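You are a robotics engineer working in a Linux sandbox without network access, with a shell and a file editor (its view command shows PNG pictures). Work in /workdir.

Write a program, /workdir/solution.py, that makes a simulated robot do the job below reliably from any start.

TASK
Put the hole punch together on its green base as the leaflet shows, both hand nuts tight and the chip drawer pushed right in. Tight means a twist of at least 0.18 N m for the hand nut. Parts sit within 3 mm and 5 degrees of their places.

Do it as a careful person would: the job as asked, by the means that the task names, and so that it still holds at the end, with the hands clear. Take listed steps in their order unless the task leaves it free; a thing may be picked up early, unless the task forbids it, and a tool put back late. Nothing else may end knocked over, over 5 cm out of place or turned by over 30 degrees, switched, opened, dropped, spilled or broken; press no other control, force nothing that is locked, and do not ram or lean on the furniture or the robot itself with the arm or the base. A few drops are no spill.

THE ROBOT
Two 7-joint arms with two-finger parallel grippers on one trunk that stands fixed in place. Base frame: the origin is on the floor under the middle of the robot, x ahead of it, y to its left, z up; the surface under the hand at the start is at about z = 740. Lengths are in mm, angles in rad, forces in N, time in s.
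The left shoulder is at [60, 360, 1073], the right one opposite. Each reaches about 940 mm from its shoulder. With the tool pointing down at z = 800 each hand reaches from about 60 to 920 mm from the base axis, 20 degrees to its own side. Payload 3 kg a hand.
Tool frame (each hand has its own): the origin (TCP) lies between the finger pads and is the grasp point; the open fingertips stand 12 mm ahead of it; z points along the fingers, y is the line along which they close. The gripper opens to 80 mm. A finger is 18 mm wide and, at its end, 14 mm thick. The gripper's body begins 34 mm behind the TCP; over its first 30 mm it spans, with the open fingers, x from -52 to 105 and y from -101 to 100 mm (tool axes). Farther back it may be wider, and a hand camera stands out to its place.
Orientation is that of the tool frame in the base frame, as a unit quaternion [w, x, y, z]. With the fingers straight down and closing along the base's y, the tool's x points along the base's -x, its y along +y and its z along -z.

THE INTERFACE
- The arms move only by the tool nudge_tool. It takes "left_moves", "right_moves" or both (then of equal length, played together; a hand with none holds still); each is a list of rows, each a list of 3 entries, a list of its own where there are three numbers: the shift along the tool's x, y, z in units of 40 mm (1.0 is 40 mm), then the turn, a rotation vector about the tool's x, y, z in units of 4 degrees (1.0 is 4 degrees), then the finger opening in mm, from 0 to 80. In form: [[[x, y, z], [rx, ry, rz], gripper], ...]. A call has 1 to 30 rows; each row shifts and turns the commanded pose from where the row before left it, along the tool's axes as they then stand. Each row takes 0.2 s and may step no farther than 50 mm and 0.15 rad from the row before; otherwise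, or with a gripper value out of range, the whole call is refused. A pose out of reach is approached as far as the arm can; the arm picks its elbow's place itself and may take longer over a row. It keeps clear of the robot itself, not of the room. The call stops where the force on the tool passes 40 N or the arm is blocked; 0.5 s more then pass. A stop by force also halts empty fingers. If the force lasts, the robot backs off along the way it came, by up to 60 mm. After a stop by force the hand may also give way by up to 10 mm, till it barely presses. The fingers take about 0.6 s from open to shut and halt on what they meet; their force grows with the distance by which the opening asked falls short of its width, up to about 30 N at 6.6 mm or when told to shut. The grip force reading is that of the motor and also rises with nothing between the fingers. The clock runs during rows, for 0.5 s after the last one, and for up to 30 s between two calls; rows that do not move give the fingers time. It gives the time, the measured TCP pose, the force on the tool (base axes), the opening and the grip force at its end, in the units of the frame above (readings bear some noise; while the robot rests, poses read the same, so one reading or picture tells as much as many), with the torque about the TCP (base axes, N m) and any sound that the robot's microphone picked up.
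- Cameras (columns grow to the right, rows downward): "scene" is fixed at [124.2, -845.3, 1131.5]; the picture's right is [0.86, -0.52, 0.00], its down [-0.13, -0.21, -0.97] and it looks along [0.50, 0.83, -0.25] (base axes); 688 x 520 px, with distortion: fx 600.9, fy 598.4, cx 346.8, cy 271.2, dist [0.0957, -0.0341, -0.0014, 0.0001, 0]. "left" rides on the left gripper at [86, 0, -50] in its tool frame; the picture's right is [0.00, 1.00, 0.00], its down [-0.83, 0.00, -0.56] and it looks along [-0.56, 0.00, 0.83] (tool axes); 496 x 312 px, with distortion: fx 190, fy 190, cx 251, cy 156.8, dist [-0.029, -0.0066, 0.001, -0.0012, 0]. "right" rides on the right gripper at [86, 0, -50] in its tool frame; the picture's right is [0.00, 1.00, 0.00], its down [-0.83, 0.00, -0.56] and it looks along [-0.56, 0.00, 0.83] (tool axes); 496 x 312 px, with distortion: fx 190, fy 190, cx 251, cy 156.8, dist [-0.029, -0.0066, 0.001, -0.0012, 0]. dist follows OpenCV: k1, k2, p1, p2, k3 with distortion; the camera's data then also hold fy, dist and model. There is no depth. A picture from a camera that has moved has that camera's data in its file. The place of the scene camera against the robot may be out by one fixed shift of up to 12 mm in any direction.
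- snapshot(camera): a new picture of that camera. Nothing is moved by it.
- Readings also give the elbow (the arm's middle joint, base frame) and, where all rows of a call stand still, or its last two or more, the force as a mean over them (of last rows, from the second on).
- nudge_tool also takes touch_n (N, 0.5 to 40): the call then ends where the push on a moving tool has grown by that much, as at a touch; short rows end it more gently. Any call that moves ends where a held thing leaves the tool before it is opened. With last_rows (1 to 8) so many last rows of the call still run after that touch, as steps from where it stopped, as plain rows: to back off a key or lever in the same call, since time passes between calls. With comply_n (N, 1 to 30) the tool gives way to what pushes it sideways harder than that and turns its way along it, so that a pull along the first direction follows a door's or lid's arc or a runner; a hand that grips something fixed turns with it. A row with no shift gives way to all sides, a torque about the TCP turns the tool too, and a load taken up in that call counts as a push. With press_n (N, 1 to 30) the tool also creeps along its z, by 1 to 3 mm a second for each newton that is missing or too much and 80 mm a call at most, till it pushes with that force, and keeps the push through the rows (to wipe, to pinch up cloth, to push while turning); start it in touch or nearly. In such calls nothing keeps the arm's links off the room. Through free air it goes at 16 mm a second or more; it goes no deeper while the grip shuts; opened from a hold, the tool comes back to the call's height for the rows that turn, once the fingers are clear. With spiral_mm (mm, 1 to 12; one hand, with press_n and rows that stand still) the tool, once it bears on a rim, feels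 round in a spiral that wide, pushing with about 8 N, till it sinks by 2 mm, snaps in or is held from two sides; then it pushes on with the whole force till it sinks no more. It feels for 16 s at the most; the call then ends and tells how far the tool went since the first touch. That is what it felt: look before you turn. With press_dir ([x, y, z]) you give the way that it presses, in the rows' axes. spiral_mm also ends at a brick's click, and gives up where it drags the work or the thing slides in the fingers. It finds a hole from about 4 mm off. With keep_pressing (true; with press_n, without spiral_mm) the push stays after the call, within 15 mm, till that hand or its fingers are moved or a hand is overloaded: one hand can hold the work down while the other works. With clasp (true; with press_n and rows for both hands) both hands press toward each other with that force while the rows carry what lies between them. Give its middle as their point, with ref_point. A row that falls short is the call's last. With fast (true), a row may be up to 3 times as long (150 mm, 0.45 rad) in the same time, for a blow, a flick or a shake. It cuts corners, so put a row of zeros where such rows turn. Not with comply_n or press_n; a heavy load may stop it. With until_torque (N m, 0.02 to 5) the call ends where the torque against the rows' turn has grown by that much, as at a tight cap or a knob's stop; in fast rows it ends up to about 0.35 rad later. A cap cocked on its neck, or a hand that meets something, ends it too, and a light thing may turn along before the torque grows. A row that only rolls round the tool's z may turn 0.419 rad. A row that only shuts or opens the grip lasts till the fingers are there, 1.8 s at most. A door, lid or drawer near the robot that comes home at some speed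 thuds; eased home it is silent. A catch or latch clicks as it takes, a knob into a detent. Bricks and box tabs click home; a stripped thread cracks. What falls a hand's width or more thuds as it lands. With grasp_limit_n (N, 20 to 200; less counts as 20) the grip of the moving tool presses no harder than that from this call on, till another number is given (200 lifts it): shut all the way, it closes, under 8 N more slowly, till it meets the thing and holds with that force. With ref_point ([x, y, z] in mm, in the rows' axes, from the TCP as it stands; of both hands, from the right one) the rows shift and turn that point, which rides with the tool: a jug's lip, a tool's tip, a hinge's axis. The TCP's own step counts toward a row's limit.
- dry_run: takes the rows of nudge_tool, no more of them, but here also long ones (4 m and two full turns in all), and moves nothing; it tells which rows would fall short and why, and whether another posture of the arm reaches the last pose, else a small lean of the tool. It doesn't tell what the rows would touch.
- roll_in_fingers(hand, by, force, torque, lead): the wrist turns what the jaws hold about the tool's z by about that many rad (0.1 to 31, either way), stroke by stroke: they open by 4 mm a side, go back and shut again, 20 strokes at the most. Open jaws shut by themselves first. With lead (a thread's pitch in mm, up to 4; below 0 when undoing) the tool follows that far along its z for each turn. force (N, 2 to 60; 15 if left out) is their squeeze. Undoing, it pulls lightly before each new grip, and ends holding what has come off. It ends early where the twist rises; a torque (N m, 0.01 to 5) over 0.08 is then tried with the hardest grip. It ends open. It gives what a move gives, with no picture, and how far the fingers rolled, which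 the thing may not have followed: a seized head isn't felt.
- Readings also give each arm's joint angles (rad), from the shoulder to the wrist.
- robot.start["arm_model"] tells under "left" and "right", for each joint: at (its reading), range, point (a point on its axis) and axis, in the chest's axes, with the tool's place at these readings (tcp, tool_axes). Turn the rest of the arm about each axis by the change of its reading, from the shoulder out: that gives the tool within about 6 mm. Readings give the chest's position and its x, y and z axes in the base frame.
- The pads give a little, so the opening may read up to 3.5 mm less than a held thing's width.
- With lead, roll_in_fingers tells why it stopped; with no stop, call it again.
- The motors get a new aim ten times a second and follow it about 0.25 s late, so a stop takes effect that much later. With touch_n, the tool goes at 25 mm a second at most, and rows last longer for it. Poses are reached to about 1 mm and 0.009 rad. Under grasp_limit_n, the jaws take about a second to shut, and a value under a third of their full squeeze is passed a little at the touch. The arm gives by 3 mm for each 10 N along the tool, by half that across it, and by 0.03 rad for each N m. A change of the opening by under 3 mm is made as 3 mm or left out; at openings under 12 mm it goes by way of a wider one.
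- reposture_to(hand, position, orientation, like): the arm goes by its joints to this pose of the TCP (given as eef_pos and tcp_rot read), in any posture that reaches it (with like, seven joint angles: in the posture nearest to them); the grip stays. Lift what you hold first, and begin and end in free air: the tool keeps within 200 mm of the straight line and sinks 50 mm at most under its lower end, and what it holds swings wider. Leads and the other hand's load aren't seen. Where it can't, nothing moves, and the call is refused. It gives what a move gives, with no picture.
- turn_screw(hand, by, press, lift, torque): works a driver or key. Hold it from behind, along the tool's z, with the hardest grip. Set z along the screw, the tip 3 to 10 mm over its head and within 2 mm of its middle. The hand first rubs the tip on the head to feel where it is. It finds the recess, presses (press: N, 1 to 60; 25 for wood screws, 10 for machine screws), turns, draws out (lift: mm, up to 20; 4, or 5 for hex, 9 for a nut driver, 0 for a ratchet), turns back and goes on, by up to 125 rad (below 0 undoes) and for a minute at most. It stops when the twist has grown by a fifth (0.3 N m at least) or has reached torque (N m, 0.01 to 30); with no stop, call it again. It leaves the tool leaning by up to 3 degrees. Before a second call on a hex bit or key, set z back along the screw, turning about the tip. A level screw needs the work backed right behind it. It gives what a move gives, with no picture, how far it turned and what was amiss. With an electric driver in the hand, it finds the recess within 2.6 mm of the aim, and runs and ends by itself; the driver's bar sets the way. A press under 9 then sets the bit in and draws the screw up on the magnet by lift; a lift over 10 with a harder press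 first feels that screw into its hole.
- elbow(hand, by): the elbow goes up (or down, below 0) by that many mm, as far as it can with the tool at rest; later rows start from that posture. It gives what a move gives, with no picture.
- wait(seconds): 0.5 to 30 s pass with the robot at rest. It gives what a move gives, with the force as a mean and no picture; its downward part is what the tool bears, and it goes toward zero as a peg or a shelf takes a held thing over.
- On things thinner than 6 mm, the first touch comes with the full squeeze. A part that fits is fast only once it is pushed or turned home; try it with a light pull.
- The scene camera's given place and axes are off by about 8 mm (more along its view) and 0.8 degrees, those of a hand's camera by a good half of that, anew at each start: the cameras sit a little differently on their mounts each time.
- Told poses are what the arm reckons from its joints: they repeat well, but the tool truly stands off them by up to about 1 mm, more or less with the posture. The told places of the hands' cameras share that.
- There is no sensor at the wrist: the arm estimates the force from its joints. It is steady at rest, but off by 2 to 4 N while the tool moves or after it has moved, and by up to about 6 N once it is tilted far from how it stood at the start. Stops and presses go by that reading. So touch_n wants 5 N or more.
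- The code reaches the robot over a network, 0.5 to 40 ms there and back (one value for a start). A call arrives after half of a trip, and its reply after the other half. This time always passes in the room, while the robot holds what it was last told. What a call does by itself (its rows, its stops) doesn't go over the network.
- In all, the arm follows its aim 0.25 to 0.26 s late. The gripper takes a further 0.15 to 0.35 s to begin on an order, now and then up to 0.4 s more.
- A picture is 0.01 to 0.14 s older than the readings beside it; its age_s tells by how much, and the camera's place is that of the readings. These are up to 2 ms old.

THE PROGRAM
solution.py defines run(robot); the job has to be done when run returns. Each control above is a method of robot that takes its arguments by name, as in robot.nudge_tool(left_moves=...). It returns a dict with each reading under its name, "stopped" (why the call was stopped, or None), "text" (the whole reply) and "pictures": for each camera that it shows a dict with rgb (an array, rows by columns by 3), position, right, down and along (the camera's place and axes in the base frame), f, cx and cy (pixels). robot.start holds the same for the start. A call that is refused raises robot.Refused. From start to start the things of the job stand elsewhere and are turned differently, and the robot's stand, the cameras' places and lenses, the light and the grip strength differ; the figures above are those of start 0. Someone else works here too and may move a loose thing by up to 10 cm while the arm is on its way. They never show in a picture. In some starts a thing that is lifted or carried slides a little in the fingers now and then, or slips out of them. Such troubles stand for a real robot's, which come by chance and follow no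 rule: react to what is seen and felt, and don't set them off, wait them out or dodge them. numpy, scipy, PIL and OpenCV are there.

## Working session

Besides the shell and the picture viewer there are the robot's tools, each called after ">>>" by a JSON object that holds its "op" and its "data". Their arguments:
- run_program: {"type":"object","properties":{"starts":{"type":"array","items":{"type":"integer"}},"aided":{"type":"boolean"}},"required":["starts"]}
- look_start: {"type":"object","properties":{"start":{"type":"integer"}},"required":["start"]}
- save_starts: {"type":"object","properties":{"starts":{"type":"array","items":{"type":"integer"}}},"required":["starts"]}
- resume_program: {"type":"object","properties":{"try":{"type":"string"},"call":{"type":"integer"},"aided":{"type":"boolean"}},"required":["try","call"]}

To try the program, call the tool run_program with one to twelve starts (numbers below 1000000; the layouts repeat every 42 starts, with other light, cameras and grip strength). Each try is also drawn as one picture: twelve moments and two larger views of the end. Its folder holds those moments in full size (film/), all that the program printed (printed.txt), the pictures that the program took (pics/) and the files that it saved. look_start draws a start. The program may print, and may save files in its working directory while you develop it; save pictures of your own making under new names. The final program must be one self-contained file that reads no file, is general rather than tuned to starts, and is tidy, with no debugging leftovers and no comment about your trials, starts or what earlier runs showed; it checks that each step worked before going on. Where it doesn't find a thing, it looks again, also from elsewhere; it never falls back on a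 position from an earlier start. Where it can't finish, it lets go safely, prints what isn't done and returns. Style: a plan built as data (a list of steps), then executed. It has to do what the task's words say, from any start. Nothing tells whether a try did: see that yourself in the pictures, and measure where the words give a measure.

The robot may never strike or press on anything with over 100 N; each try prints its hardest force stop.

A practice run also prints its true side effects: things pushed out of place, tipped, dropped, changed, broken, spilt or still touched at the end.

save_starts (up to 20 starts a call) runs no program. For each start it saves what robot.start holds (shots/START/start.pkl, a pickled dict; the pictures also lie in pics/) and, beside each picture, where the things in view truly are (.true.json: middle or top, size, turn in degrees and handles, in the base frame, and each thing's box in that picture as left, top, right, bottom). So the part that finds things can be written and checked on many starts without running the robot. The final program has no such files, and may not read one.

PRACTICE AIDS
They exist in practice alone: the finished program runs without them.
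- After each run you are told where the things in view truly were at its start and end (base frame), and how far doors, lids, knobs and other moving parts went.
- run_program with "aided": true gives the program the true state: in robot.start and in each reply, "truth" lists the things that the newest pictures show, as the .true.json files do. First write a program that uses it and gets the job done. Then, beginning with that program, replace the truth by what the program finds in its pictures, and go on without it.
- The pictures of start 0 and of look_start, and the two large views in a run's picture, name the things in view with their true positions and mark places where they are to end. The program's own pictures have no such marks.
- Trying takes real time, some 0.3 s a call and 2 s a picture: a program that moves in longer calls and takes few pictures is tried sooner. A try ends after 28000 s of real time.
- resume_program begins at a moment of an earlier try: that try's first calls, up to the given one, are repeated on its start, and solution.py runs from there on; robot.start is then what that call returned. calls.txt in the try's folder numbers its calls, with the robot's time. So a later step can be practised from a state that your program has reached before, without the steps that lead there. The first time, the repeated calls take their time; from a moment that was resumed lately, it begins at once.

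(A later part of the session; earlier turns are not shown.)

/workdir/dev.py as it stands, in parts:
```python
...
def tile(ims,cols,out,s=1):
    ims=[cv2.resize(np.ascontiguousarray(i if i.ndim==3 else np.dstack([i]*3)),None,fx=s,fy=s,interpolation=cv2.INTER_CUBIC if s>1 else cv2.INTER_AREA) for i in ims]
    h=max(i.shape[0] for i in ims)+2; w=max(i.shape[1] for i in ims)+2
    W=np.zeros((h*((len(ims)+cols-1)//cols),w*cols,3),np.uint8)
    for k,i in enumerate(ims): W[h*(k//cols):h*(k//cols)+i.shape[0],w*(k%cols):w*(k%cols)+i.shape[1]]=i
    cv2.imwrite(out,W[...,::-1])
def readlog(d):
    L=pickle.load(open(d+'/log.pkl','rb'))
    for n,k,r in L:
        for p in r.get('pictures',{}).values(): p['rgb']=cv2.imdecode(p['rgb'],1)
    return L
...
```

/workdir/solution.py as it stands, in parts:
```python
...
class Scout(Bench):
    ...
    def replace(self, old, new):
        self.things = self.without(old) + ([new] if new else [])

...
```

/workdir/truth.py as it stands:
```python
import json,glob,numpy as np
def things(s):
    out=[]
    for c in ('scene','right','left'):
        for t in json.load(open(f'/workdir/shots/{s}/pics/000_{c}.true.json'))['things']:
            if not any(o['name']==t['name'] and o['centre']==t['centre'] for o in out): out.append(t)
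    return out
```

```bash
cd /workdir && cut -c1-170 runs/025_start22/notes.txt | grep -v stroke | tail -n +331 | head -120; cat dev.py; sed -n 1,80p vis.py
```

```text
553 MOVE press bar fit left [670.8  59.5 757.9] -> [569.2 100.3 827.6] w 35 47.0 cost 0 0 0
555   refit press bar 0.32 [669.9  59.8 758.3] [-0.9  0.3  0.3] tilt 2
557   at grip [ 0.4  0.2 -0.5] None
558   width 34.9 [-0.8  1.1  0.2]
561   in hand 0.50 [ 0.5 -0.1  1. ] [0.2 1.  0. ]
561   correction 0.24 [0.4 0.1 0.3]
561   off [ 0.1 -0.4  0.3] 1.3
561   TRUE [577.0, 100.0, 872.0] est [576.1 100.7 871.5] yaw -90.0 tilt 0
562   insert 25.5 of 25.0 [-1.7 -1.4 -0.9] None
565   refit press bar 0.02 [576.   99.3 843.8] [-0.  -1.  -2.8] tilt 0
565   refit press bar 0.03 [575.8  98.5 843.3] [-0.1 -1.2 -3.6] tilt 7
565 look_around [575.9  99.7 846.9]
572   refit spring 0.44 [483.6  90.3 743.9] [-0.   0.2 -0.4] tilt 87
572   refit pin 0.28 [524.4 150.1 745.2] [-0.2 -0.2 -0.2] tilt 85
572   found press bar 1
572   found spring 1
572   TRUE [576.0, 101.0, 828.0] est [525.6 144.2 751.6] yaw -91.0 tilt 3
573 reposture right [-1.  -0.8  0.6  2.6  0.4  1.2 -0.7] [0.7 0.5 0.1 1.9 0.3 1.  0.6]
606   refit chip drawer 0.55 [ 609.4 -267.4  747.9] [0.1 0.1 0.1] tilt 1
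606   refit spring 0.36 [483.8  90.3 744.7] [0.2 0.  0.8] tilt 87
606   refit pin 0.24 [524.8 150.6 745.3] [0.3 0.4 0.1] tilt 85
606   found press bar 1
606   found spring 1 (array([475., 560., 753.]), 0.08)
606 UNFINISHED slip the press bar over the posts
606 STEP start the chip drawer in its slot
606 MOVE chip drawer fit right [ 609.4 -267.4  747.9] -> [404.2  25.7 740. ] w 24 36.0 cost 0 0 0
609   refit chip drawer 0.66 [ 609.6 -266.9  747.7] [ 0.2  0.5 -0.3] tilt 1
611   at grip [ 0.6 -0.2  0.5] None
612   width 23.5 [-1.8 -1.6  0.8]
618   refit chip drawer 0.67 [403.5  25.8 747.6] [-0.5  0.1 -0.8] tilt 1
618   TRUE [404.0, 25.0, 748.0] est [403.5  25.8 747.6] yaw -180.0 tilt 0
618 MOVE chip drawer fit left [403.5  25.8 747.6] -> [404.7 -50.  740. ] w 24 36.0 cost 0 0 0
621   refit chip drawer 0.45 [403.5  24.4 747.8] [-0.  -1.4  0.1] tilt 2
623   at grip [ 0.4 -0.6 -0.3] None
624   width 23.5 [-0.5  1.7 -0.7]
625 reposture left [ 0.4  0.3  0.3  2.5 -0.3  0.3 -0.6] [ 0.8  0.6  0.   2.1 -0.   0.4 -2.8]
632   refit chip drawer 0.51 [405.4 -48.7 747.7] [-0.   0.9 -1.2] tilt 1
632   TRUE [407.0, -50.0, 748.0] est [405.4 -48.7 747.7] yaw 60.0 tilt 0
632 MOVE chip drawer fit left [405.4 -48.7 747.7] -> [404.7 -50.  740. ] w 24 36.0 cost 0 0 0
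634   refit chip drawer 0.48 [405.  -48.4 747.4] [-0.4  0.3 -0.3] tilt 2
636   at grip [-0.   0.  -0.1] None
637   width 23.6 [-0.5  1.7 -0.1]
643   refit chip drawer 0.50 [404.3 -50.  747.4] [-0.   0.6 -0.9] tilt 1
643   TRUE [406.0, -51.0, 748.0] est [404.3 -50.  747.4] yaw 61.0 tilt 0
643 MOVE chip drawer fit left [404.3 -50.  747.4] -> [404.7 -50.  740. ] w 24 36.0 cost 0 0 0
645   refit chip drawer 0.48 [404.3 -49.9 747.5] [-0.   0.   0.1] tilt 2
647   at grip [-0.  -0.4 -0.2] None
648   width 23.5 [-0.8  2.5  0.6]
654   refit chip drawer 0.50 [405.2 -49.7 747.1] [ 0.5  0.5 -1.6] tilt 1
654   TRUE [407.0, -51.0, 748.0] est [405.2 -49.7 747.1] yaw 60.0 tilt 0
654 MOVE chip drawer fit left [405.2 -49.7 747.1] -> [404.7 -50.  740. ] w 24 36.0 cost 0 0 0
656   refit chip drawer 0.49 [405.1 -49.5 747.3] [-0.1  0.2  0.2] tilt 1
658   at grip [-0.6 -0.7  0.2] None
659   width 23.6 [-0.6  1.1 -0.4]
665   refit chip drawer 0.47 [403.9 -49.7 747.2] [-0.2 -0.1 -0.7] tilt 2
665   TRUE [406.0, -51.0, 748.0] est [403.9 -49.7 747.2] yaw 60.0 tilt 0
665 MOVE chip drawer fit left [403.9 -49.7 747.2] -> [404.7 -50.  740. ] w 24 36.0 cost 0 0 0
667   refit chip drawer 0.47 [404.  -49.4 747.5] [0.  0.3 0.3] tilt 1
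669   at grip [ 0.7  0.  -0.4] None
670   width 23.6 [0.1 0.6 0.3]
676   refit chip drawer 0.51 [404.1 -50.1 747.6] [ 0.4  0.5 -1.5] tilt 1
676   TRUE [406.0, -51.0, 748.0] est [404.1 -50.1 747.6] yaw 61.0 tilt 0
676 MOVE chip drawer fit left [404.1 -50.1 747.6] -> [404.7 -50.  740. ] w 24 36.0 cost 0 0 0
678   refit chip drawer 0.49 [403.9 -49.8 747.6] [-0.2  0.3 -0. ] tilt 1
680   at grip [ 0.4 -0.5  0.5] None
681   width 23.6 [-1.2  2.1  1.3]
687   refit chip drawer 0.49 [405.1 -49.4 747.6] [ 0.4  0.5 -0.3] tilt 2
687   TRUE [407.0, -51.0, 748.0] est [405.1 -49.4 747.6] yaw 60.0 tilt 0
687 MOVE chip drawer fit left [405.1 -49.4 747.6] -> [404.7 -50.  740. ] w 24 36.0 cost 0 0 0
689   refit chip drawer 0.48 [404.9 -49.5 747.3] [-0.2 -0.1 -0.3] tilt 2
691   at grip [0.5 0.1 0.5] None
692   width 23.6 [-0.4  1.6 -0.7]
698   refit chip drawer 0.50 [403.3 -48.8 747.3] [-1.1  0.9 -0.1] tilt 1
698   TRUE [405.0, -50.0, 748.0] est [403.3 -48.8 747.3] yaw 60.0 tilt 0
698 MOVE chip drawer fit left [403.3 -48.8 747.3] -> [404.7 -50.  740. ] w 24 36.0 cost 0 0 0
700   refit chip drawer 0.48 [403.7 -49.  747.2] [ 0.4 -0.2 -0.1] tilt 2
702   at grip [0.4 0.1 0.4] None
703   width 23.6 [-1.5  1.   0.1]
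709   refit chip drawer 0.49 [404.3 -48.6 747.4] [ 0.   0.8 -0.3] tilt 1
709   TRUE [406.0, -50.0, 748.0] est [404.3 -48.6 747.4] yaw 61.0 tilt 0
709 MOVE chip drawer fit left [404.3 -48.6 747.4] -> [404.7 -50.  740. ] w 24 36.0 cost 0 0 0
711   refit chip drawer 0.48 [404.3 -48.7 747.3] [-0.  -0.1 -0. ] tilt 2
713   at grip [0.1 0.2 0.2] None
714   width 23.6 [-1.2  0.7  0.6]
720   refit chip drawer 0.49 [404.6 -48.7 747.4] [ 0.4  2.  -0.8] tilt 1
720   TRUE [406.0, -50.0, 748.0] est [404.6 -48.7 747.4] yaw 60.0 tilt 0
720 UNFINISHED start the chip drawer in its slot
722 END real 1339 s, in calls 1245 s
import glob,pickle,numpy as np,cv2,time,types
np.set_printoptions(precision=2,suppress=True,linewidth=220)
def load(upto='99'):
    m=types.ModuleType('sol'); import sys; sys.modules['sol']=m
    src=''.join(open(f).read() for f in sorted(glob.glob('/workdir/src/*.py')) if f.split('/')[-1][:2]<=upto)
    open('/workdir/_sol.py','w').write(src)
    m.note=lambda *a:None; m.truth=lambda *a:None
    exec(compile(src,'/workdir/_sol.py','exec'),m.__dict__); return m
def tile(ims,cols,out,s=1):
    ims=[cv2.resize(np.ascontiguousarray(i if i.ndim==3 else np.dstack([i]*3)),None,fx=s,fy=s,interpolation=cv2.INTER_CUBIC if s>1 else cv2.INTER_AREA) for i in ims]
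    h=max(i.shape[0] for i in ims)+2; w=max(i.shape[1] for i in ims)+2
    W=np.zeros((h*((len(ims)+cols-1)//cols),w*cols,3),np.uint8)
    for k,i in enumerate(ims): W[h*(k//cols):h*(k//cols)+i.shape[0],w*(k%cols):w*(k%cols)+i.shape[1]]=i
    cv2.imwrite(out,W[...,::-1])
def readlog(d):
    L=pickle.load(open(d+'/log.pkl','rb'))
    for n,k,r in L:
        for p in r.get('pictures',{}).values(): p['rgb']=cv2.imdecode(p['rgb'],1)
    return L
def pics(L): return [(k['camera'],r['pictures'][k['camera']],r) for n,k,r in L if n=='snapshot']
import dev,glob,numpy as np,cv2,pickle,time,sys
from truth import things
S=dev.load()
class R: pass
def survey(s,d=None):
    L=dev.readlog(d or glob.glob(f'runs/*_start{4200+s}')[0]); r=R(); r.start=L[0][2]
    H={k:S.Hand(r,k) for k in S.SIDES}; V=[]
    for c,p,rep in dev.pics(L):
        V.append(S.View(p,H[c]))
    for k,h in H.items():
        h.table_tint=S.commonest(np.concatenate([S.tints(v.rgb[:200:4,::4]).reshape(-1,3) for v in V if v.hand is h]),[.02,.02,.3])
    return H,V,L
def draw(v,things,sc=2,others=(),mask=True,crop=None):
    im=cv2.resize(np.clip(v.rgb*(170/np.exp(v.hand.table_tint[2])),0,255).astype(np.uint8),None,fx=sc,fy=sc,interpolation=cv2.INTER_CUBIC)
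    if mask:
        for c in cv2.findContours(cv2.resize((v.open_pixels()>.5).astype(np.uint8),None,fx=sc,fy=sc,interpolation=0),1,1)[0]: cv2.drawContours(im,[c],0,(0,255,255),1)
    A=[]
    for t in things:
        o=S.Outline(v,t.kind,t.pose,S.solids_of([x for x in [*things,*others] if x is not t]),2)
        if not len(o.points): continue
        g,w=o.pull(np.zeros(len(o.points)),.6); A.append(o.anchors)
        for a,ww in zip(o.anchors,w):
            x,y=np.round((a+.5)*sc-.5).astype(int); im[max(y-1,0):y+1,max(x-1,0):x+1]=(0,255,0) if ww>.25 else (255,0,255)
    if crop:
        c=(v.project(things[0].middle)*sc).astype(int); im=cv2.getRectSubPix(im,(crop,crop),(float(c[0]),float(c[1])))
    return im
CAL=pickle.load(open('/workdir/cal4.pkl','rb'))
def calibrated(s):
    H,V,L=survey(s)
    for k in H: H[k].offset,H[k].mount=CAL[s][1][k]
    return H,V,L,S.Thing(S.BASE,CAL[s][2])
def truths(L,s=None):
    out=[]
    for t in [t for n,k,r in L for t in r.get('truth',[])]+(things(s) if s is not None else []):
        if not any(o['name']==t['name'] and np.linalg.norm(np.subtract(o['centre'],t['centre']))<4 for o in out): out.append(t)
    return out
TR=pickle.load(open('/workdir/truth.pkl','rb'))
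KN={'die plate':S.DIE,'guide block':S.GUIDE,'brass spacer':S.SPACER,'return spring':S.SPRING,'punch pin':S.PIN,'press bar':S.BAR,'chip drawer':S.DRAWER,'hand nut':S.NUT}
def true_thing(t):
    k=KN[t['name']]; R=S.spin(S.Z,t['yaw'])
    if t['tilt']>60: R=R@S.spin(S.X,t['tilt'])
    th=S.Thing(k,S.shift(*t['centre'])@R@S.shift(*-k.middle)); return th
def true_things(s,T=None):
    T=[true_thing(t) for t in (T or TR[s]) if t['name'] in KN]
    a,b=sorted([t for t in T if t.kind is S.SPACER],key=lambda t:t.pose[0,3])
    board=S.Thing(S.BOARD,S.shift(*b.pose[:2,3],740)@S.spin(S.Z,S.bearing(b.pose[:3,0])+90)@S.shift(22,46,0))
    d=[t for t in T if t.kind is S.DIE][0]; rest=S.Thing(S.REST,d.pose@S.shift(0,38,-8))
    return T+[board,rest]
def best_views(V,t,others,n=4):
    sc=[]
    for v in V:
        p=S.apply(t.pose,t.kind.points[::max(1,len(t.kind.points)//40)]); e=v.camera[:3,3]
        sc.append((v.shows(v.project(p))&~S.solids_of(others).crossed(p,e)).mean()**2/np.linalg.norm(t.middle-e))
    return [V[i] for i in np.argsort(sc)[::-1][:n] if sc[i]>0]
KIND={k.name:k for k in (S.BASE,S.BOARD,S.DIE,S.GUIDE,S.REST,S.BAR,S.DRAWER,S.NUT,S.SPACER,S.SPRING,S.PIN)}
def scene(s): return [S.Thing(KIND.get(n) or S.Kind(n,so,pitch=30),p) for n,p,so in pickle.load(open(f'/workdir/scenes/{s}.pkl','rb'))]
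```

View /workdir/runs/025_start22/film.png

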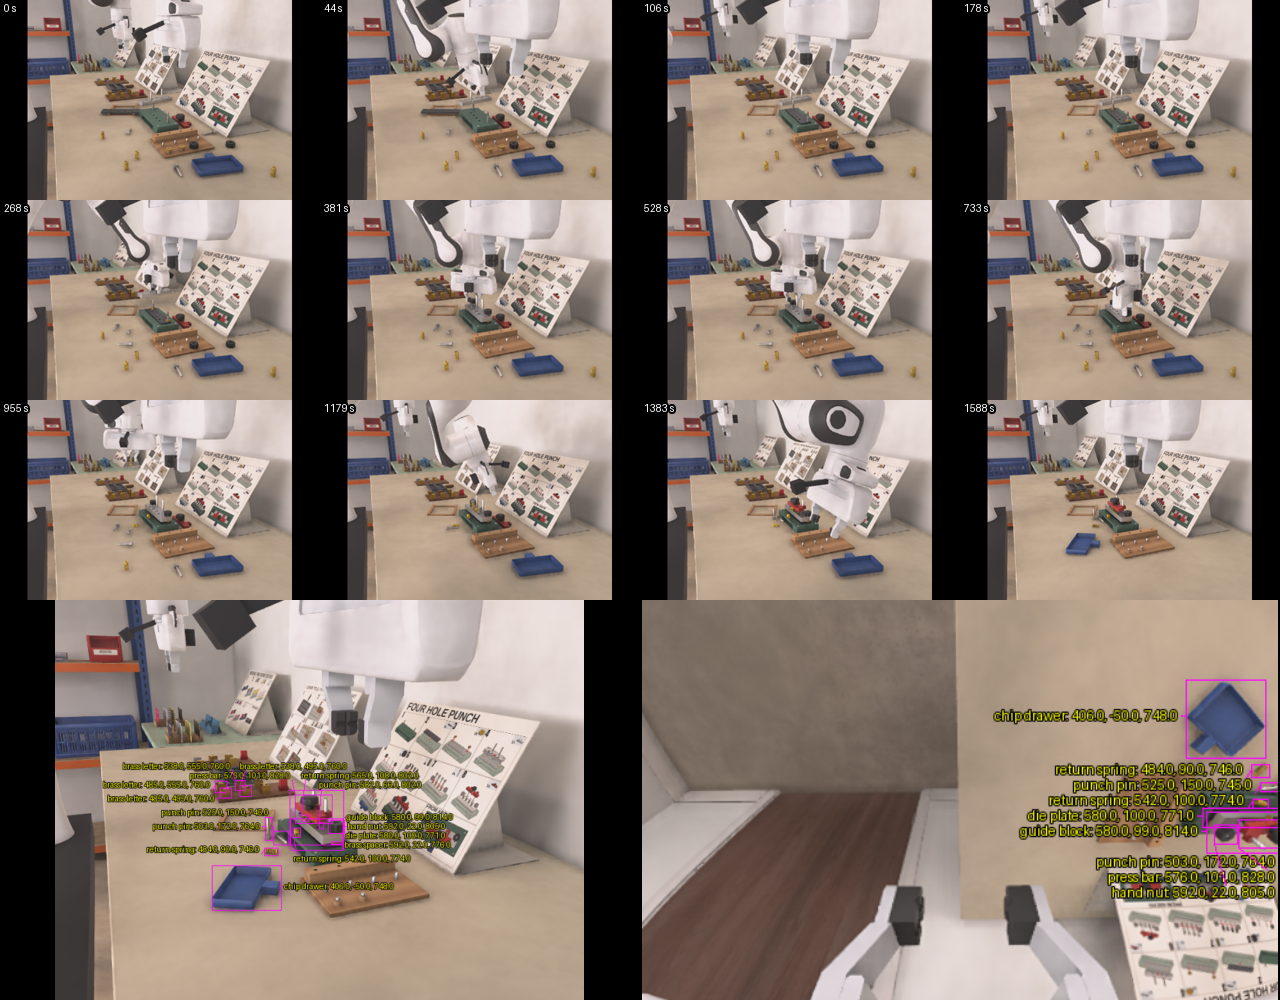

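```bash
cd /workdir; ls; ls runs | head -40; sed -n 305,316p runs/025_start22/calls.txt | cut -c1-200
```

```text
_sol.py
ba.py
ba0.pkl
ba1.pkl
ba2.py
build.sh
c1.py
cal.pkl
cal2.pkl
cal3.pkl
cal4.pkl
col.py
colours.pkl
crop.py
det.pkl
det.py
det.txt
dev.py
dims.py
e1.py
e10.py
e11.py
e12.py
e13.py
e14.py
e2.py
e3.py
e4.py
e5.py
e6.py
e7.py
e8.py
e9.py
mont.py
orth.py
pics
pl.py
pl.txt
rec.py
runs
scenes
shots
solution.py
src
start0
stuck.py
t.py
t2.py
truth.pkl
truth.py
v
vis.py
xlib.py
004_start5
005_start0
006_start0
007_start0
008_start0
009_start0
010_start0
011_start0
012_start0
013_start0
014_start0
015_start0
016_start0
017_start0
018_start0
019_start0
020_start21
020_start4
021_start4200
021_start4201
021_start4202
021_start4203
021_start4204
021_start4205
021_start4206
021_start4207
021_start4208
021_start4209
021_start4210
021_start4211
022_start4212
022_start4213
022_start4214
022_start4215
022_start4216
022_start4217
022_start4218
022_start4219
022_start4220
022_start4221
305 834.2 s nudge_tool
306 838.0 s nudge_tool
307 838.0 s snapshot
308 839.3 s nudge_tool
309 839.3 s snapshot
310 840.5 s nudge_tool
311 840.6 s snapshot
312 842.2 s nudge_tool
313 843.1 s nudge_tool
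314 844.2 s nudge_tool
315 844.3 s snapshot
316 850.9 s nudge_tool
```

```bash
cd /workdir && cat > look.py <<'E'
import sys,dev,numpy as np,cv2
d=sys.argv[1]; L=dev.readlog('runs/'+d); ims=[]
for a in sys.argv[3:]:
    n,k,r=L[int(a)]; p=r['pictures'][k['camera']]['rgb']
    if sys.argv[2]=='z': p=cv2.resize(p[110:250,181:321],None,fx=3,fy=3,interpolation=cv2.INTER_CUBIC)
    else: p=p.copy()
    p=np.clip(p*(200/np.percentile(p,97)),0,255).astype(np.uint8)
    cv2.putText(p,a,(4,16),0,.6,(255,0,255),2); ims.append(p)
dev.tile(ims,4 if sys.argv[2]=='z' else 3,'v/a.png')
E
python look.py 025_start22 z 311 336 368 391 412 466 476 540
```

```text
(no output)
```

View /workdir/v/a.png

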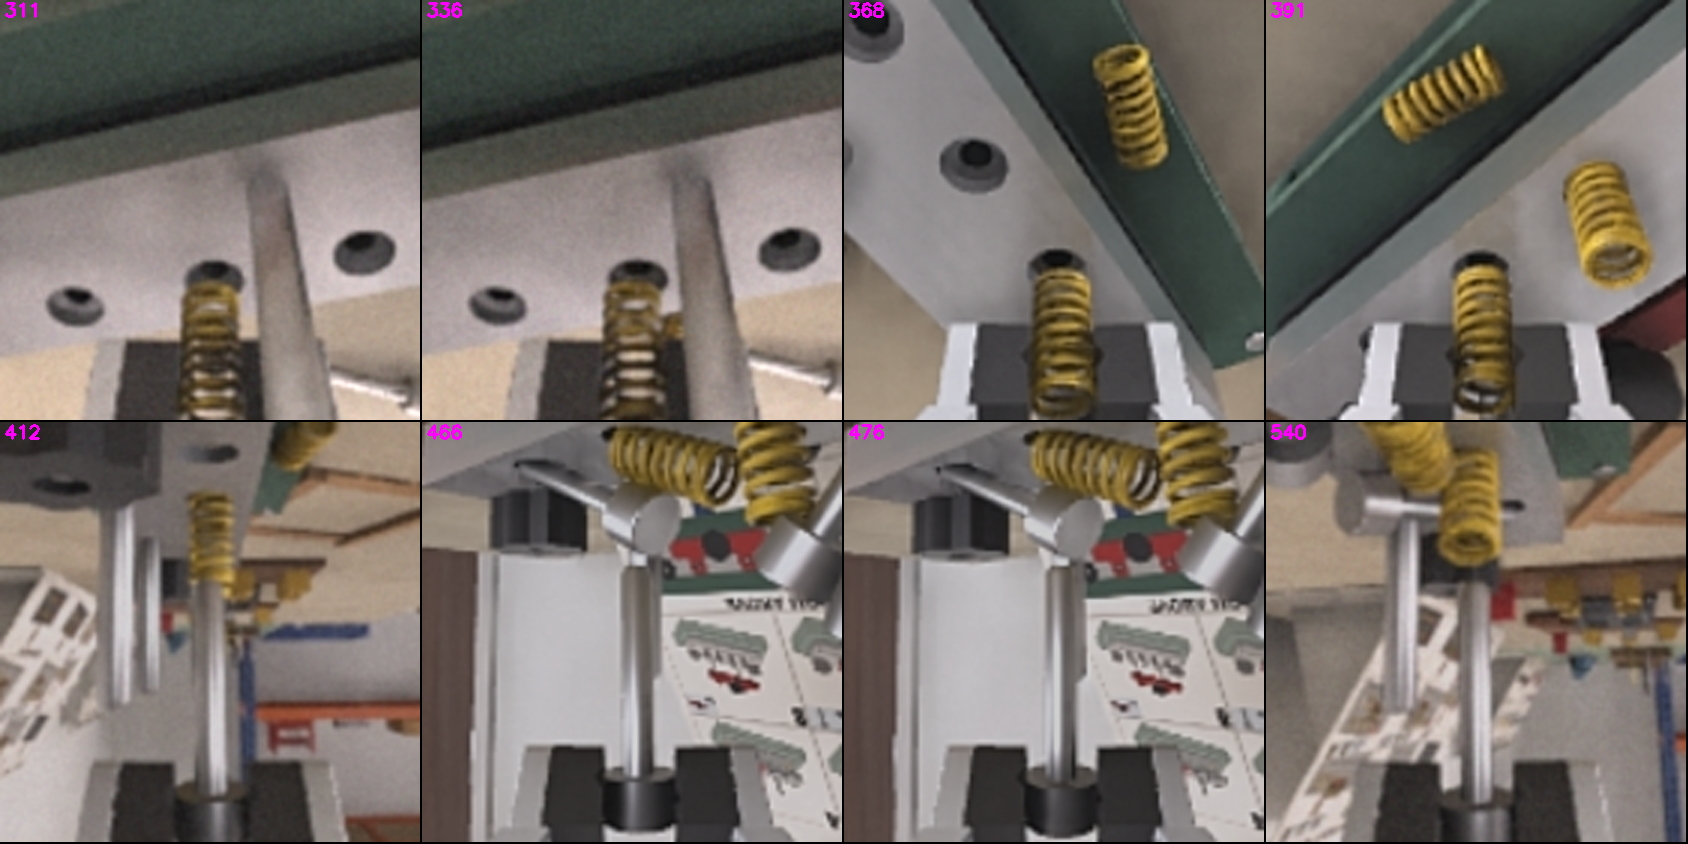

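```bash
cd /workdir && cat > x1.py <<'E'
import numpy as np
from scipy.spatial.transform import Rotation as Rot
np.set_printoptions(precision=1,suppress=True,linewidth=200)
def run(robot):
    S='right'; st={'r':robot.start}
    def pose():
        r=st['r']; w,x,y,z=r[S+'_tcp_rot']; return np.array(r[S+'_eef_pos']),Rot.from_quat([x,y,z,w]).as_matrix()
    def go(ds,**k):
        p,R=pose()
        st['r']=robot.nudge_tool(**{S+'_moves':[[(R.T@np.array(d,float)/40).tolist(),[0,0,0],0] for d in ds]},**k); return st['r']
    def show(tag):
        r=robot.snapshot(camera=S)
        t=[t for t in r['truth'] if t['name']=='return spring']; p,R=pose()
        t=min(t,key=lambda t:np.linalg.norm(t['centre']-p))
        print(tag,p,t['centre'],t['tilt'],np.array(st['r'][S+'_wrist_force']),'t',r['time'])
    print([k for k in robot.start])
    show('start')
    for off in [(0,0),(0,0),(2,0),(0,2),(-2,-2),(3,1)]:
        go([(off[0],off[1],0),(0,0,0)]); show('off %s'%(off,))
        p,R=pose()
        r=go([(0,0,0)],press_n=8,spiral_mm=4,press_dir=(R.T@[0,0,-1]).tolist())
        print('   ',r['stopped'],'|',r['text'][:300].replace('\n',' / ') if off==(2,0) else ''); show('  after')
        go([(0,0,4),(0,0,4),(0,0,0)])
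E
cp x1.py solution.py
```

```text
(no output)
```

>>> {"op": "resume_program", "data": {"try": "025_start22", "call": 311, "aided": true}}

```text
start 22: the program crashed; ended at 841 s after 1 calls; force stops 0; side effects: w punch spring1 is still touched; picture: runs/026_start22/film.png
truly, at the start (base frame, mm): die plate middle [475.0, 265.0, 751.0], turned -23.0 degrees; guide block middle [677.0, 371.0, 775.0], turned -170.0 degrees; brass spacer middle [514.0, -161.0, 758.0], turned -90.0 degrees; brass spacer middle [558.0, -161.0, 758.0], turned -90.0 degrees; return spring middle [724.0, -368.0, 753.0], turned 169.0 degrees; punch pin middle [498.0, -261.0, 745.0], turned 173.0 degrees; return spring middle [346.0, 32.0, 753.0], turned 63.0 degrees; punch pin middle [715.0, -76.0, 745.0], turned 81.0 degrees; return spring middle [369.0, -195.0, 753.0], turned 140.0 degrees; punch pin middle [648.0, 199.0, 745.0], turned -28.0 degrees; return spring middle [414.0, -150.0, 753.0], turned 38.0 degrees; punch pin middle [448.0, 51.0, 745.0], turned -30.0 degrees; press bar middle [671.0, 59.0, 759.0], turned -92.0 degrees; chip drawer middle [610.0, -268.0, 748.0], turned 171.0 degrees; hand nut middle [602.0, -161.0, 756.0], turned -90.0 degrees; hand nut middle [725.0, -187.0, 748.0], turned -38.0 degrees
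truly, at the end (base frame, mm): die plate middle [580.0, 100.0, 771.0], turned -90.0 degrees; guide block middle [580.0, 99.0, 814.0], turned -90.0 degrees; brass spacer middle [592.0, 178.0, 776.0], turned -164.0 degrees; brass spacer middle [592.0, 22.0, 776.0], turned -84.0 degrees; return spring middle [724.0, -368.0, 753.0], turned 169.0 degrees; punch pin middle [498.0, -261.0, 745.0], turned 173.0 degrees; return spring middle [572.0, 84.0, 817.0], turned 6.0 degrees; punch pin middle [408.0, 99.0, 745.0], turned 149.0 degrees; return spring middle [369.0, -195.0, 753.0], turned 140.0 degrees; punch pin middle [405.0, -49.0, 745.0], turned 61.0 degrees; return spring middle [414.0, -150.0, 753.0], turned 38.0 degrees; punch pin middle [448.0, 51.0, 745.0], turned -30.0 degrees; press bar middle [671.0, 59.0, 759.0], turned -92.0 degrees; chip drawer middle [610.0, -268.0, 748.0], turned 171.0 degrees; hand nut middle [592.0, 178.0, 805.0], turned -171.0 degrees; hand nut middle [592.0, 22.0, 805.0], turned 118.0 degrees
['stopped', 'text', 'time', 'left_eef_pos', 'left_tcp_rot', 'left_wrist_force', 'left_ft_torque', 'left_width', 'left_grip_force', 'left_joint angles', 'left_elbow', 'right_eef_pos', 'right_tcp_rot', 'right_wrist_force', 'right_ft_torque', 'right_width', 'right_grip_force', 'right_joint angles', 'right_elbow', 'chest position', 'chest axes', 'taken', 'truth', 'pictures', 'arm_model']
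Traceback (most recent call last):
  File "solution.py", line 17, in run
    show('start')
    ~~~~^^^^^^^^^
  File "solution.py", line 15, in show
    print(tag,p,t['centre'],t['tilt'],np.array(st['r'][S+'_wrist_force']),'t',r['time'])
                                                                              ~^^^^^^^^
KeyError: 'time'
```

```bash
cd /workdir && sed -i "s/,'t',r\['time'\])/,'t',st['r'].get('time'))/" x1.py && cp x1.py solution.py
```

```text
(no output)
```

>>> {"op": "resume_program", "data": {"try": "025_start22", "call": 311, "aided": true}}

```text
start 22: the program ran to its end; ended at 917 s after 31 calls; force stops 0; side effects: w punch spring1 is still touched; picture: runs/027_start22/film.png
truly, at the start (base frame, mm): die plate middle [475.0, 265.0, 751.0], turned -23.0 degrees; guide block middle [677.0, 371.0, 775.0], turned -170.0 degrees; brass spacer middle [514.0, -161.0, 758.0], turned -90.0 degrees; brass spacer middle [558.0, -161.0, 758.0], turned -90.0 degrees; return spring middle [724.0, -368.0, 753.0], turned 169.0 degrees; punch pin middle [498.0, -261.0, 745.0], turned 173.0 degrees; return spring middle [346.0, 32.0, 753.0], turned 63.0 degrees; punch pin middle [715.0, -76.0, 745.0], turned 81.0 degrees; return spring middle [369.0, -195.0, 753.0], turned 140.0 degrees; punch pin middle [648.0, 199.0, 745.0], turned -28.0 degrees; return spring middle [414.0, -150.0, 753.0], turned 38.0 degrees; punch pin middle [448.0, 51.0, 745.0], turned -30.0 degrees; press bar middle [671.0, 59.0, 759.0], turned -92.0 degrees; chip drawer middle [610.0, -268.0, 748.0], turned 171.0 degrees; hand nut middle [602.0, -161.0, 756.0], turned -90.0 degrees; hand nut middle [725.0, -187.0, 748.0], turned -38.0 degrees
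truly, at the end (base frame, mm): die plate middle [580.0, 100.0, 771.0], turned -90.0 degrees; guide block middle [580.0, 99.0, 814.0], turned -90.0 degrees; brass spacer middle [592.0, 178.0, 776.0], turned -164.0 degrees; brass spacer middle [592.0, 22.0, 776.0], turned -84.0 degrees; return spring middle [724.0, -368.0, 753.0], turned 169.0 degrees; punch pin middle [498.0, -261.0, 745.0], turned 173.0 degrees; return spring middle [570.0, 84.0, 814.0], turned 10.0 degrees; punch pin middle [408.0, 99.0, 745.0], turned 149.0 degrees; return spring middle [369.0, -195.0, 753.0], turned 140.0 degrees; punch pin middle [405.0, -49.0, 745.0], turned 61.0 degrees; return spring middle [414.0, -150.0, 753.0], turned 38.0 degrees; punch pin middle [448.0, 51.0, 745.0], turned -30.0 degrees; press bar middle [671.0, 59.0, 759.0], turned -92.0 degrees; chip drawer middle [610.0, -268.0, 748.0], turned 171.0 degrees; hand nut middle [592.0, 178.0, 805.0], turned -170.0 degrees; hand nut middle [592.0, 22.0, 805.0], turned 118.0 degrees
ed', 'text', 'time', 'left_eef_pos', 'left_tcp_rot', 'left_wrist_force', 'left_ft_torque', 'left_width', 'left_grip_force', 'left_joint angles', 'left_elbow', 'right_eef_pos', 'right_tcp_rot', 'right_wrist_force', 'right_ft_torque', 'right_width', 'right_grip_force', 'right_joint angles', 'right_elbow', 'chest position', 'chest axes', 'taken', 'truth', 'pictures', 'arm_model']
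start [569.6  84.4 828.1] [572.0, 84.0, 817.0] 2 [-0.9 -0.6 -1.3] t 840.6
off (0, 0) [569.6  84.4 828.1] [572.0, 84.0, 817.0] 2 [-1.  -0.6 -1.2] t 841.5
    stopped in row 1 (right hand): it sank and bears again, or is held from two sides; the commanded pose is now the measured one | 
  after [566.2  85.2 814.6] [569.0, 84.0, 806.0] 4 [-1.9 -1.9  0.7] t 857.9
off (0, 0) [566.3  85.1 822.2] [569.0, 84.0, 814.0] 4 [-1.4 -0.8 -1.2] t 860.0
    stopped in row 1 (right hand): it sank and bears again, or is held from two sides; the commanded pose is now the measured one | 
  after [566.6  83.3 814.3] [569.0, 83.0, 806.0] 3 [-0.6 -0.6 -0.2] t 865.8
off (2, 0) [568.7  83.4 822.4] [571.0, 83.0, 814.0] 3 [-0.4 -0.8 -0.6] t 867.9
    stopped in row 1 (right hand): it sank and bears again, or is held from two sides; the commanded pose is now the measured one | time: 879.8 / left_eef_pos: [380.1, 480.1, 1080.2] / left_tcp_rot: [0.0, 0.001, 1.0, 0.001] / left_wrist_force: [0.2, 1.2, -1.1] / left_mean force: [-0.06, 0.94, -1.38] / left_ft_torque: [-0.1, -0.08, 0.06] / left_width: 42.2 / left_grip_force: 0.1 / left_joint angles: [-0.353, -0.663, -0.005, 2.665, -0.005, 1.138,
  after [566.2  84.7 813.1] [569.0, 84.0, 806.0] 3 [-1.2 -1.3 -0.1] t 879.8
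off (0, 2) [566.3  87.  821. ] [569.0, 86.0, 814.0] 3 [-1.5 -1.1 -0.5] t 881.9
    stopped in row 1 (right hand): it sank and bears again, or is held from two sides; the commanded pose is now the measured one | 
  after [566.7  84.4 812.8] [569.0, 84.0, 806.0] 2 [-1.4 -2.3  1.6] t 891.6
off (-2, -2) [565.   83.2 820.7] [568.0, 83.0, 814.0] 2 [-1.3 -0.7 -1.2] t 893.8
    stopped in row 1 (right hand): it sank and bears again, or is held from two sides; the commanded pose is now the measured one | 
  after [566.9  83.  813.1] [569.0, 82.0, 806.0] 3 [-0.2  0.9 -0.3] t 903.7
off (3, 1) [569.1  83.6 820.6] [572.0, 83.0, 814.0] 2 [ 0.  -0.9  0.3] t 905.8
    stopped in row 1 (right hand): it sank and bears again, or is held from two sides; the commanded pose is now the measured one | 
  after [567.4  84.5 812.9] [570.0, 84.0, 806.0] 3 [-0.3 -1.3 -0.2] t 915.5
```

```bash
cd /workdir && grep -E "stroke|SOUND" runs/025_start22/notes.txt | cut -c1-110 | sed -n 1,70p; python - <<'E'
import dev
L=dev.readlog('runs/025_start22')
for i in (163,164,165,166,212,213,214,215,216): print(i,L[i][2]['time'],round(L[i][2]['real'],1),len(L[i][1]['left_moves']) if 'left_moves' in L[i][1] else 'R',L[i][2]['stopped'])
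E
```

```text
164   stroke 0 90 29.3 [ 2.5 -1.3 -1. ] -0.04 [0.4 0.1 0.6] None
166   stroke 1 90 28.7 [ 2.7 -0.6 -0.8] 0.1 [0.5 0.1 0.7] None
168   stroke 2 90 29.5 [ 4.9  0.3 -0.5] 0.0 [ 0.5  0.4 -0.9] None
170   stroke 3 90 28.3 [ 6.7  0.1 -1.2] 0.16 [0.8 0.4 0.5] None
172   stroke 4 90 29.5 [ 9.5  1.9 -0.5] 0.08 [ 1.1  0.7 -0.6] None
174   stroke 5 90 28.3 [13.6  2.  -0.1] 0.2 [ 1.6  1.  -0. ] None
176   stroke 6 90 28.3 [11.5  1.  -0.2] 0.21 [-1.4 -1.8  0.6] None
178   stroke 7 90 29.5 [12.8  2.7 -1. ] 0.1 [1.7 1.1 0.1] None
180   stroke 8 90 28.3 [18.5  3.6  0.2] 0.2 [ 1.4  0.9 -0.5] None
182   stroke 9 90 28.3 [16.3  1.7 -0.7] 0.15 [-1.5 -1.9  0.2] None
184   stroke 10 90 28.2 [15.9  2.9  0.7] 0.02 [1.4 1.  0.6] None
186   stroke 11 90 28.3 [16.7  0.7 -0.2] 0.16 [-0.7 -1.  -0.3] None
188   stroke 12 90 28.2 [19.8  1.3 -0.4] 0.18 [0.8 0.4 0.1] None
190   stroke 13 90 28.2 [18.1 -0.3 -0.5] 0.15 [-0.3 -0.5 -0.3] None
192   stroke 14 90 28.1 [25.6  2.9 -3.3] 0.17 [ 2.6  2.2 -0. ] None
194   stroke 15 61 28.1 [ 1.9  0.3 -0.8] 0.11 [1.  3.4 0.3] stopped in row 9 (left hand): the torque
196   stroke 16 90 29.1 [ 4.2  0.  -0.2] 0.22 [ 0.1 -0.2 -0.1] None
198   stroke 17 90 28.9 [ 3.4 -0.1 -0.6] 0.09 [ 0.4 -0.1  0.1] None
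200   stroke 18 90 29.0 [ 3.7  1.9 -0.4] 0.2 [0.4 0.1 0.3] None
202   stroke 19 90 28.9 [6.5 0.8 0.5] 0.19 [ 0.9  0.  -0.5] None
204   stroke 20 90 28.2 [ 6.4  0.2 -0.2] 0.17 [-0.1 -0.6  0.4] None
206   stroke 21 90 29.3 [10.5  1.3 -1.3] 0.17 [ 1.6  0.8 -0.1] None
208   stroke 22 90 28.2 [17.7  2.3 -0.7] 0.37 [1.6 1.1 0.5] None
210   stroke 23 8 29.3 [-1.2  1.4 -0.4] 0.2 [-2.3  2.2  0.6] stopped in row 3 (left hand): the torque
212   stroke 24 90 29.1 [-1.4  0.   2.5] 0.0 [ 0.3 -0.6  0.6] None
214   stroke 25 54 28.1 [ 0.   2.2 -0.4] -0.05 [-0.   0.4 -0.6] stopped in row 8 (left hand): the torque
216   stroke 26 18 28.2 [-1.6  1.5 -0.9] 0.07 [-0.6  0.   0.4] stopped in row 3 (left hand): the torque
224   stroke 0 90 28.3 [-1.7 -2.8 -0.1] 0.05 [ 0.  -0.6  0.2] None
226   stroke 1 90 29.5 [ 1.1 -4.2 -0.9] 0.07 [ 0.5 -0.2 -0.6] None
228   stroke 2 90 28.3 [ 1.9 -1.1 -0.7] 0.07 [0.8 0.1 0.4] None
230   stroke 3 90 29.5 [ 5.1 -1.7  0. ] 0.1 [0.9 0.2 0.1] None
232   stroke 4 90 28.3 [ 8.5 -0.6 -1. ] 0.17 [ 1.3  0.8 -0.5] None
234   stroke 5 89 29.5 [15.3 -0.9 -2.9] 0.17 [1.8 1.6 0.1] None
236   stroke 6 90 28.3 [16.4  3.5 -1.1] 0.07 [ 2.   1.2 -0.2] None
238   stroke 7 90 28.3 [18.2 -0.5 -0.3] 0.09 [-1.1 -1.6  0.6] None
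240   stroke 8 90 28.2 [21.8  4.5 -1.8] 0.13 [3.1 2.8 0.3] None
242   stroke 9 90 28.3 [24.6  4.6 -0.2] 0.1 [ 0.3 -0.   0.4] None
244   stroke 10 90 28.4 [21.8 -1.1 -1. ] -0.04 [-1.7 -2.4  0.5] None
246   stroke 11 90 28.5 [23.7  1.7 -1.8] 0.19 [ 1.6  1.  -0.5] None
248   stroke 12 90 28.3 [22.9  0.9 -1.5] 0.08 [-0.3 -0.6  0.5] None
250   stroke 13 90 28.3 [23.1  0.5 -1.4] -0.02 [-0.2 -0.8  0.1] None
252   stroke 14 58 28.2 [ 1.7 -1.3 -0.5] 0.01 [ 1.1  5.6 -1.6] stopped in row 9 (left hand): the torque
254   stroke 15 90 29.3 [ 1.8 -0.3 -1. ] 0.08 [ 0.  -0.5  0.3] None
256   stroke 16 90 28.4 [ 1.6  0.2 -0.5] -0.04 [ 0.5  0.1 -0.2] None
258   stroke 17 32 29.3 [-0.5  1.4 -1.7] 0.07 [-0.6  0.3  0. ] stopped in row 5 (left hand): the torque
260   stroke 18 90 29.4 [-0.8  0.3 -0.7] -0.02 [ 0.6 -0.1 -0.1] None
262   stroke 19 90 28.2 [ 1.3 -0.7 -0.4] 0.0 [ 0.5  0.1 -0.1] None
264   stroke 20 90 29.3 [ 5.9 -0.5 -0.4] 0.2 [0.6 0.1 0.2] None
266   stroke 21 90 28.2 [ 6.9  1.8 -0.5] 0.05 [ 1.   0.5 -0.5] None
268   stroke 22 90 29.4 [ 9.4  1.5 -1.4] 0.11 [ 1.2  0.7 -0.3] None
270   stroke 23 90 28.1 [13.2  2.6 -0.5] 0.17 [1.5 1.1 0.5] None
272   stroke 24 90 29.1 [15.   1.5 -0.4] 0.02 [1.2 0.6 0.6] None
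274   stroke 25 90 28.2 [18.8  2.2 -0.8] 0.11 [ 0.5  0.1 -0.7] None
276   stroke 26 90 28.2 [18.2 -0.5 -0.8] 0.02 [-0.6 -1.  -0.2] None
278   stroke 27 90 28.1 [23.1  2.6 -0.8] 0.21 [2.8 2.3 0.3] None
280   stroke 28 90 28.2 [29.2  5.4 -0.8] 0.15 [2.4 2.3 0.2] None
282   stroke 29 90 28.2 [22.3  1.1 -0.9] -0.01 [-3.1 -3.6  2.1] None
284   stroke 30 90 28.1 [29.9  2.7 -2. ] 0.23 [ 2.7  2.3 -2.2] None
286   stroke 31 90 28.3 [24.1  0.8 -1.3] 0.05 [-2.5 -3.1  1.1] None
288   stroke 32 90 28.3 [25.1 -2.2 -1. ] 0.12 [-0.2 -0.3 -0.5] None
290   stroke 33 90 28.5 [25.3 -2.8 -0.4] 0.01 [-0.2 -0.7  0.6] None
292   stroke 34 34 28.1 [-0.4  0.8 -1.7] 0.14 [-1.7  6.4 -1.5] stopped in row 6 (left hand): the torque
294   stroke 35 90 28.2 [ 1.9 -0.8 -1.5] 0.01 [ 0.5 -0.1  0.1] None
163 356.4 1.8 8 None
164 359.4 3.1 12 None
165 363.2 2.4 8 None
166 366.2 3.2 12 None
212 528.4 5.8 12 None
213 532.3 4.2 8 None
214 535.0 5.1 12 stopped in row 8 (left hand): the torque grew by the amount asked; the commanded pose is now the measured one
215 538.5 3.6 8 None
216 540.0 2.4 12 stopped in row 3 (left hand): the torque grew by the amount asked; the commanded pose is now the measured one
```

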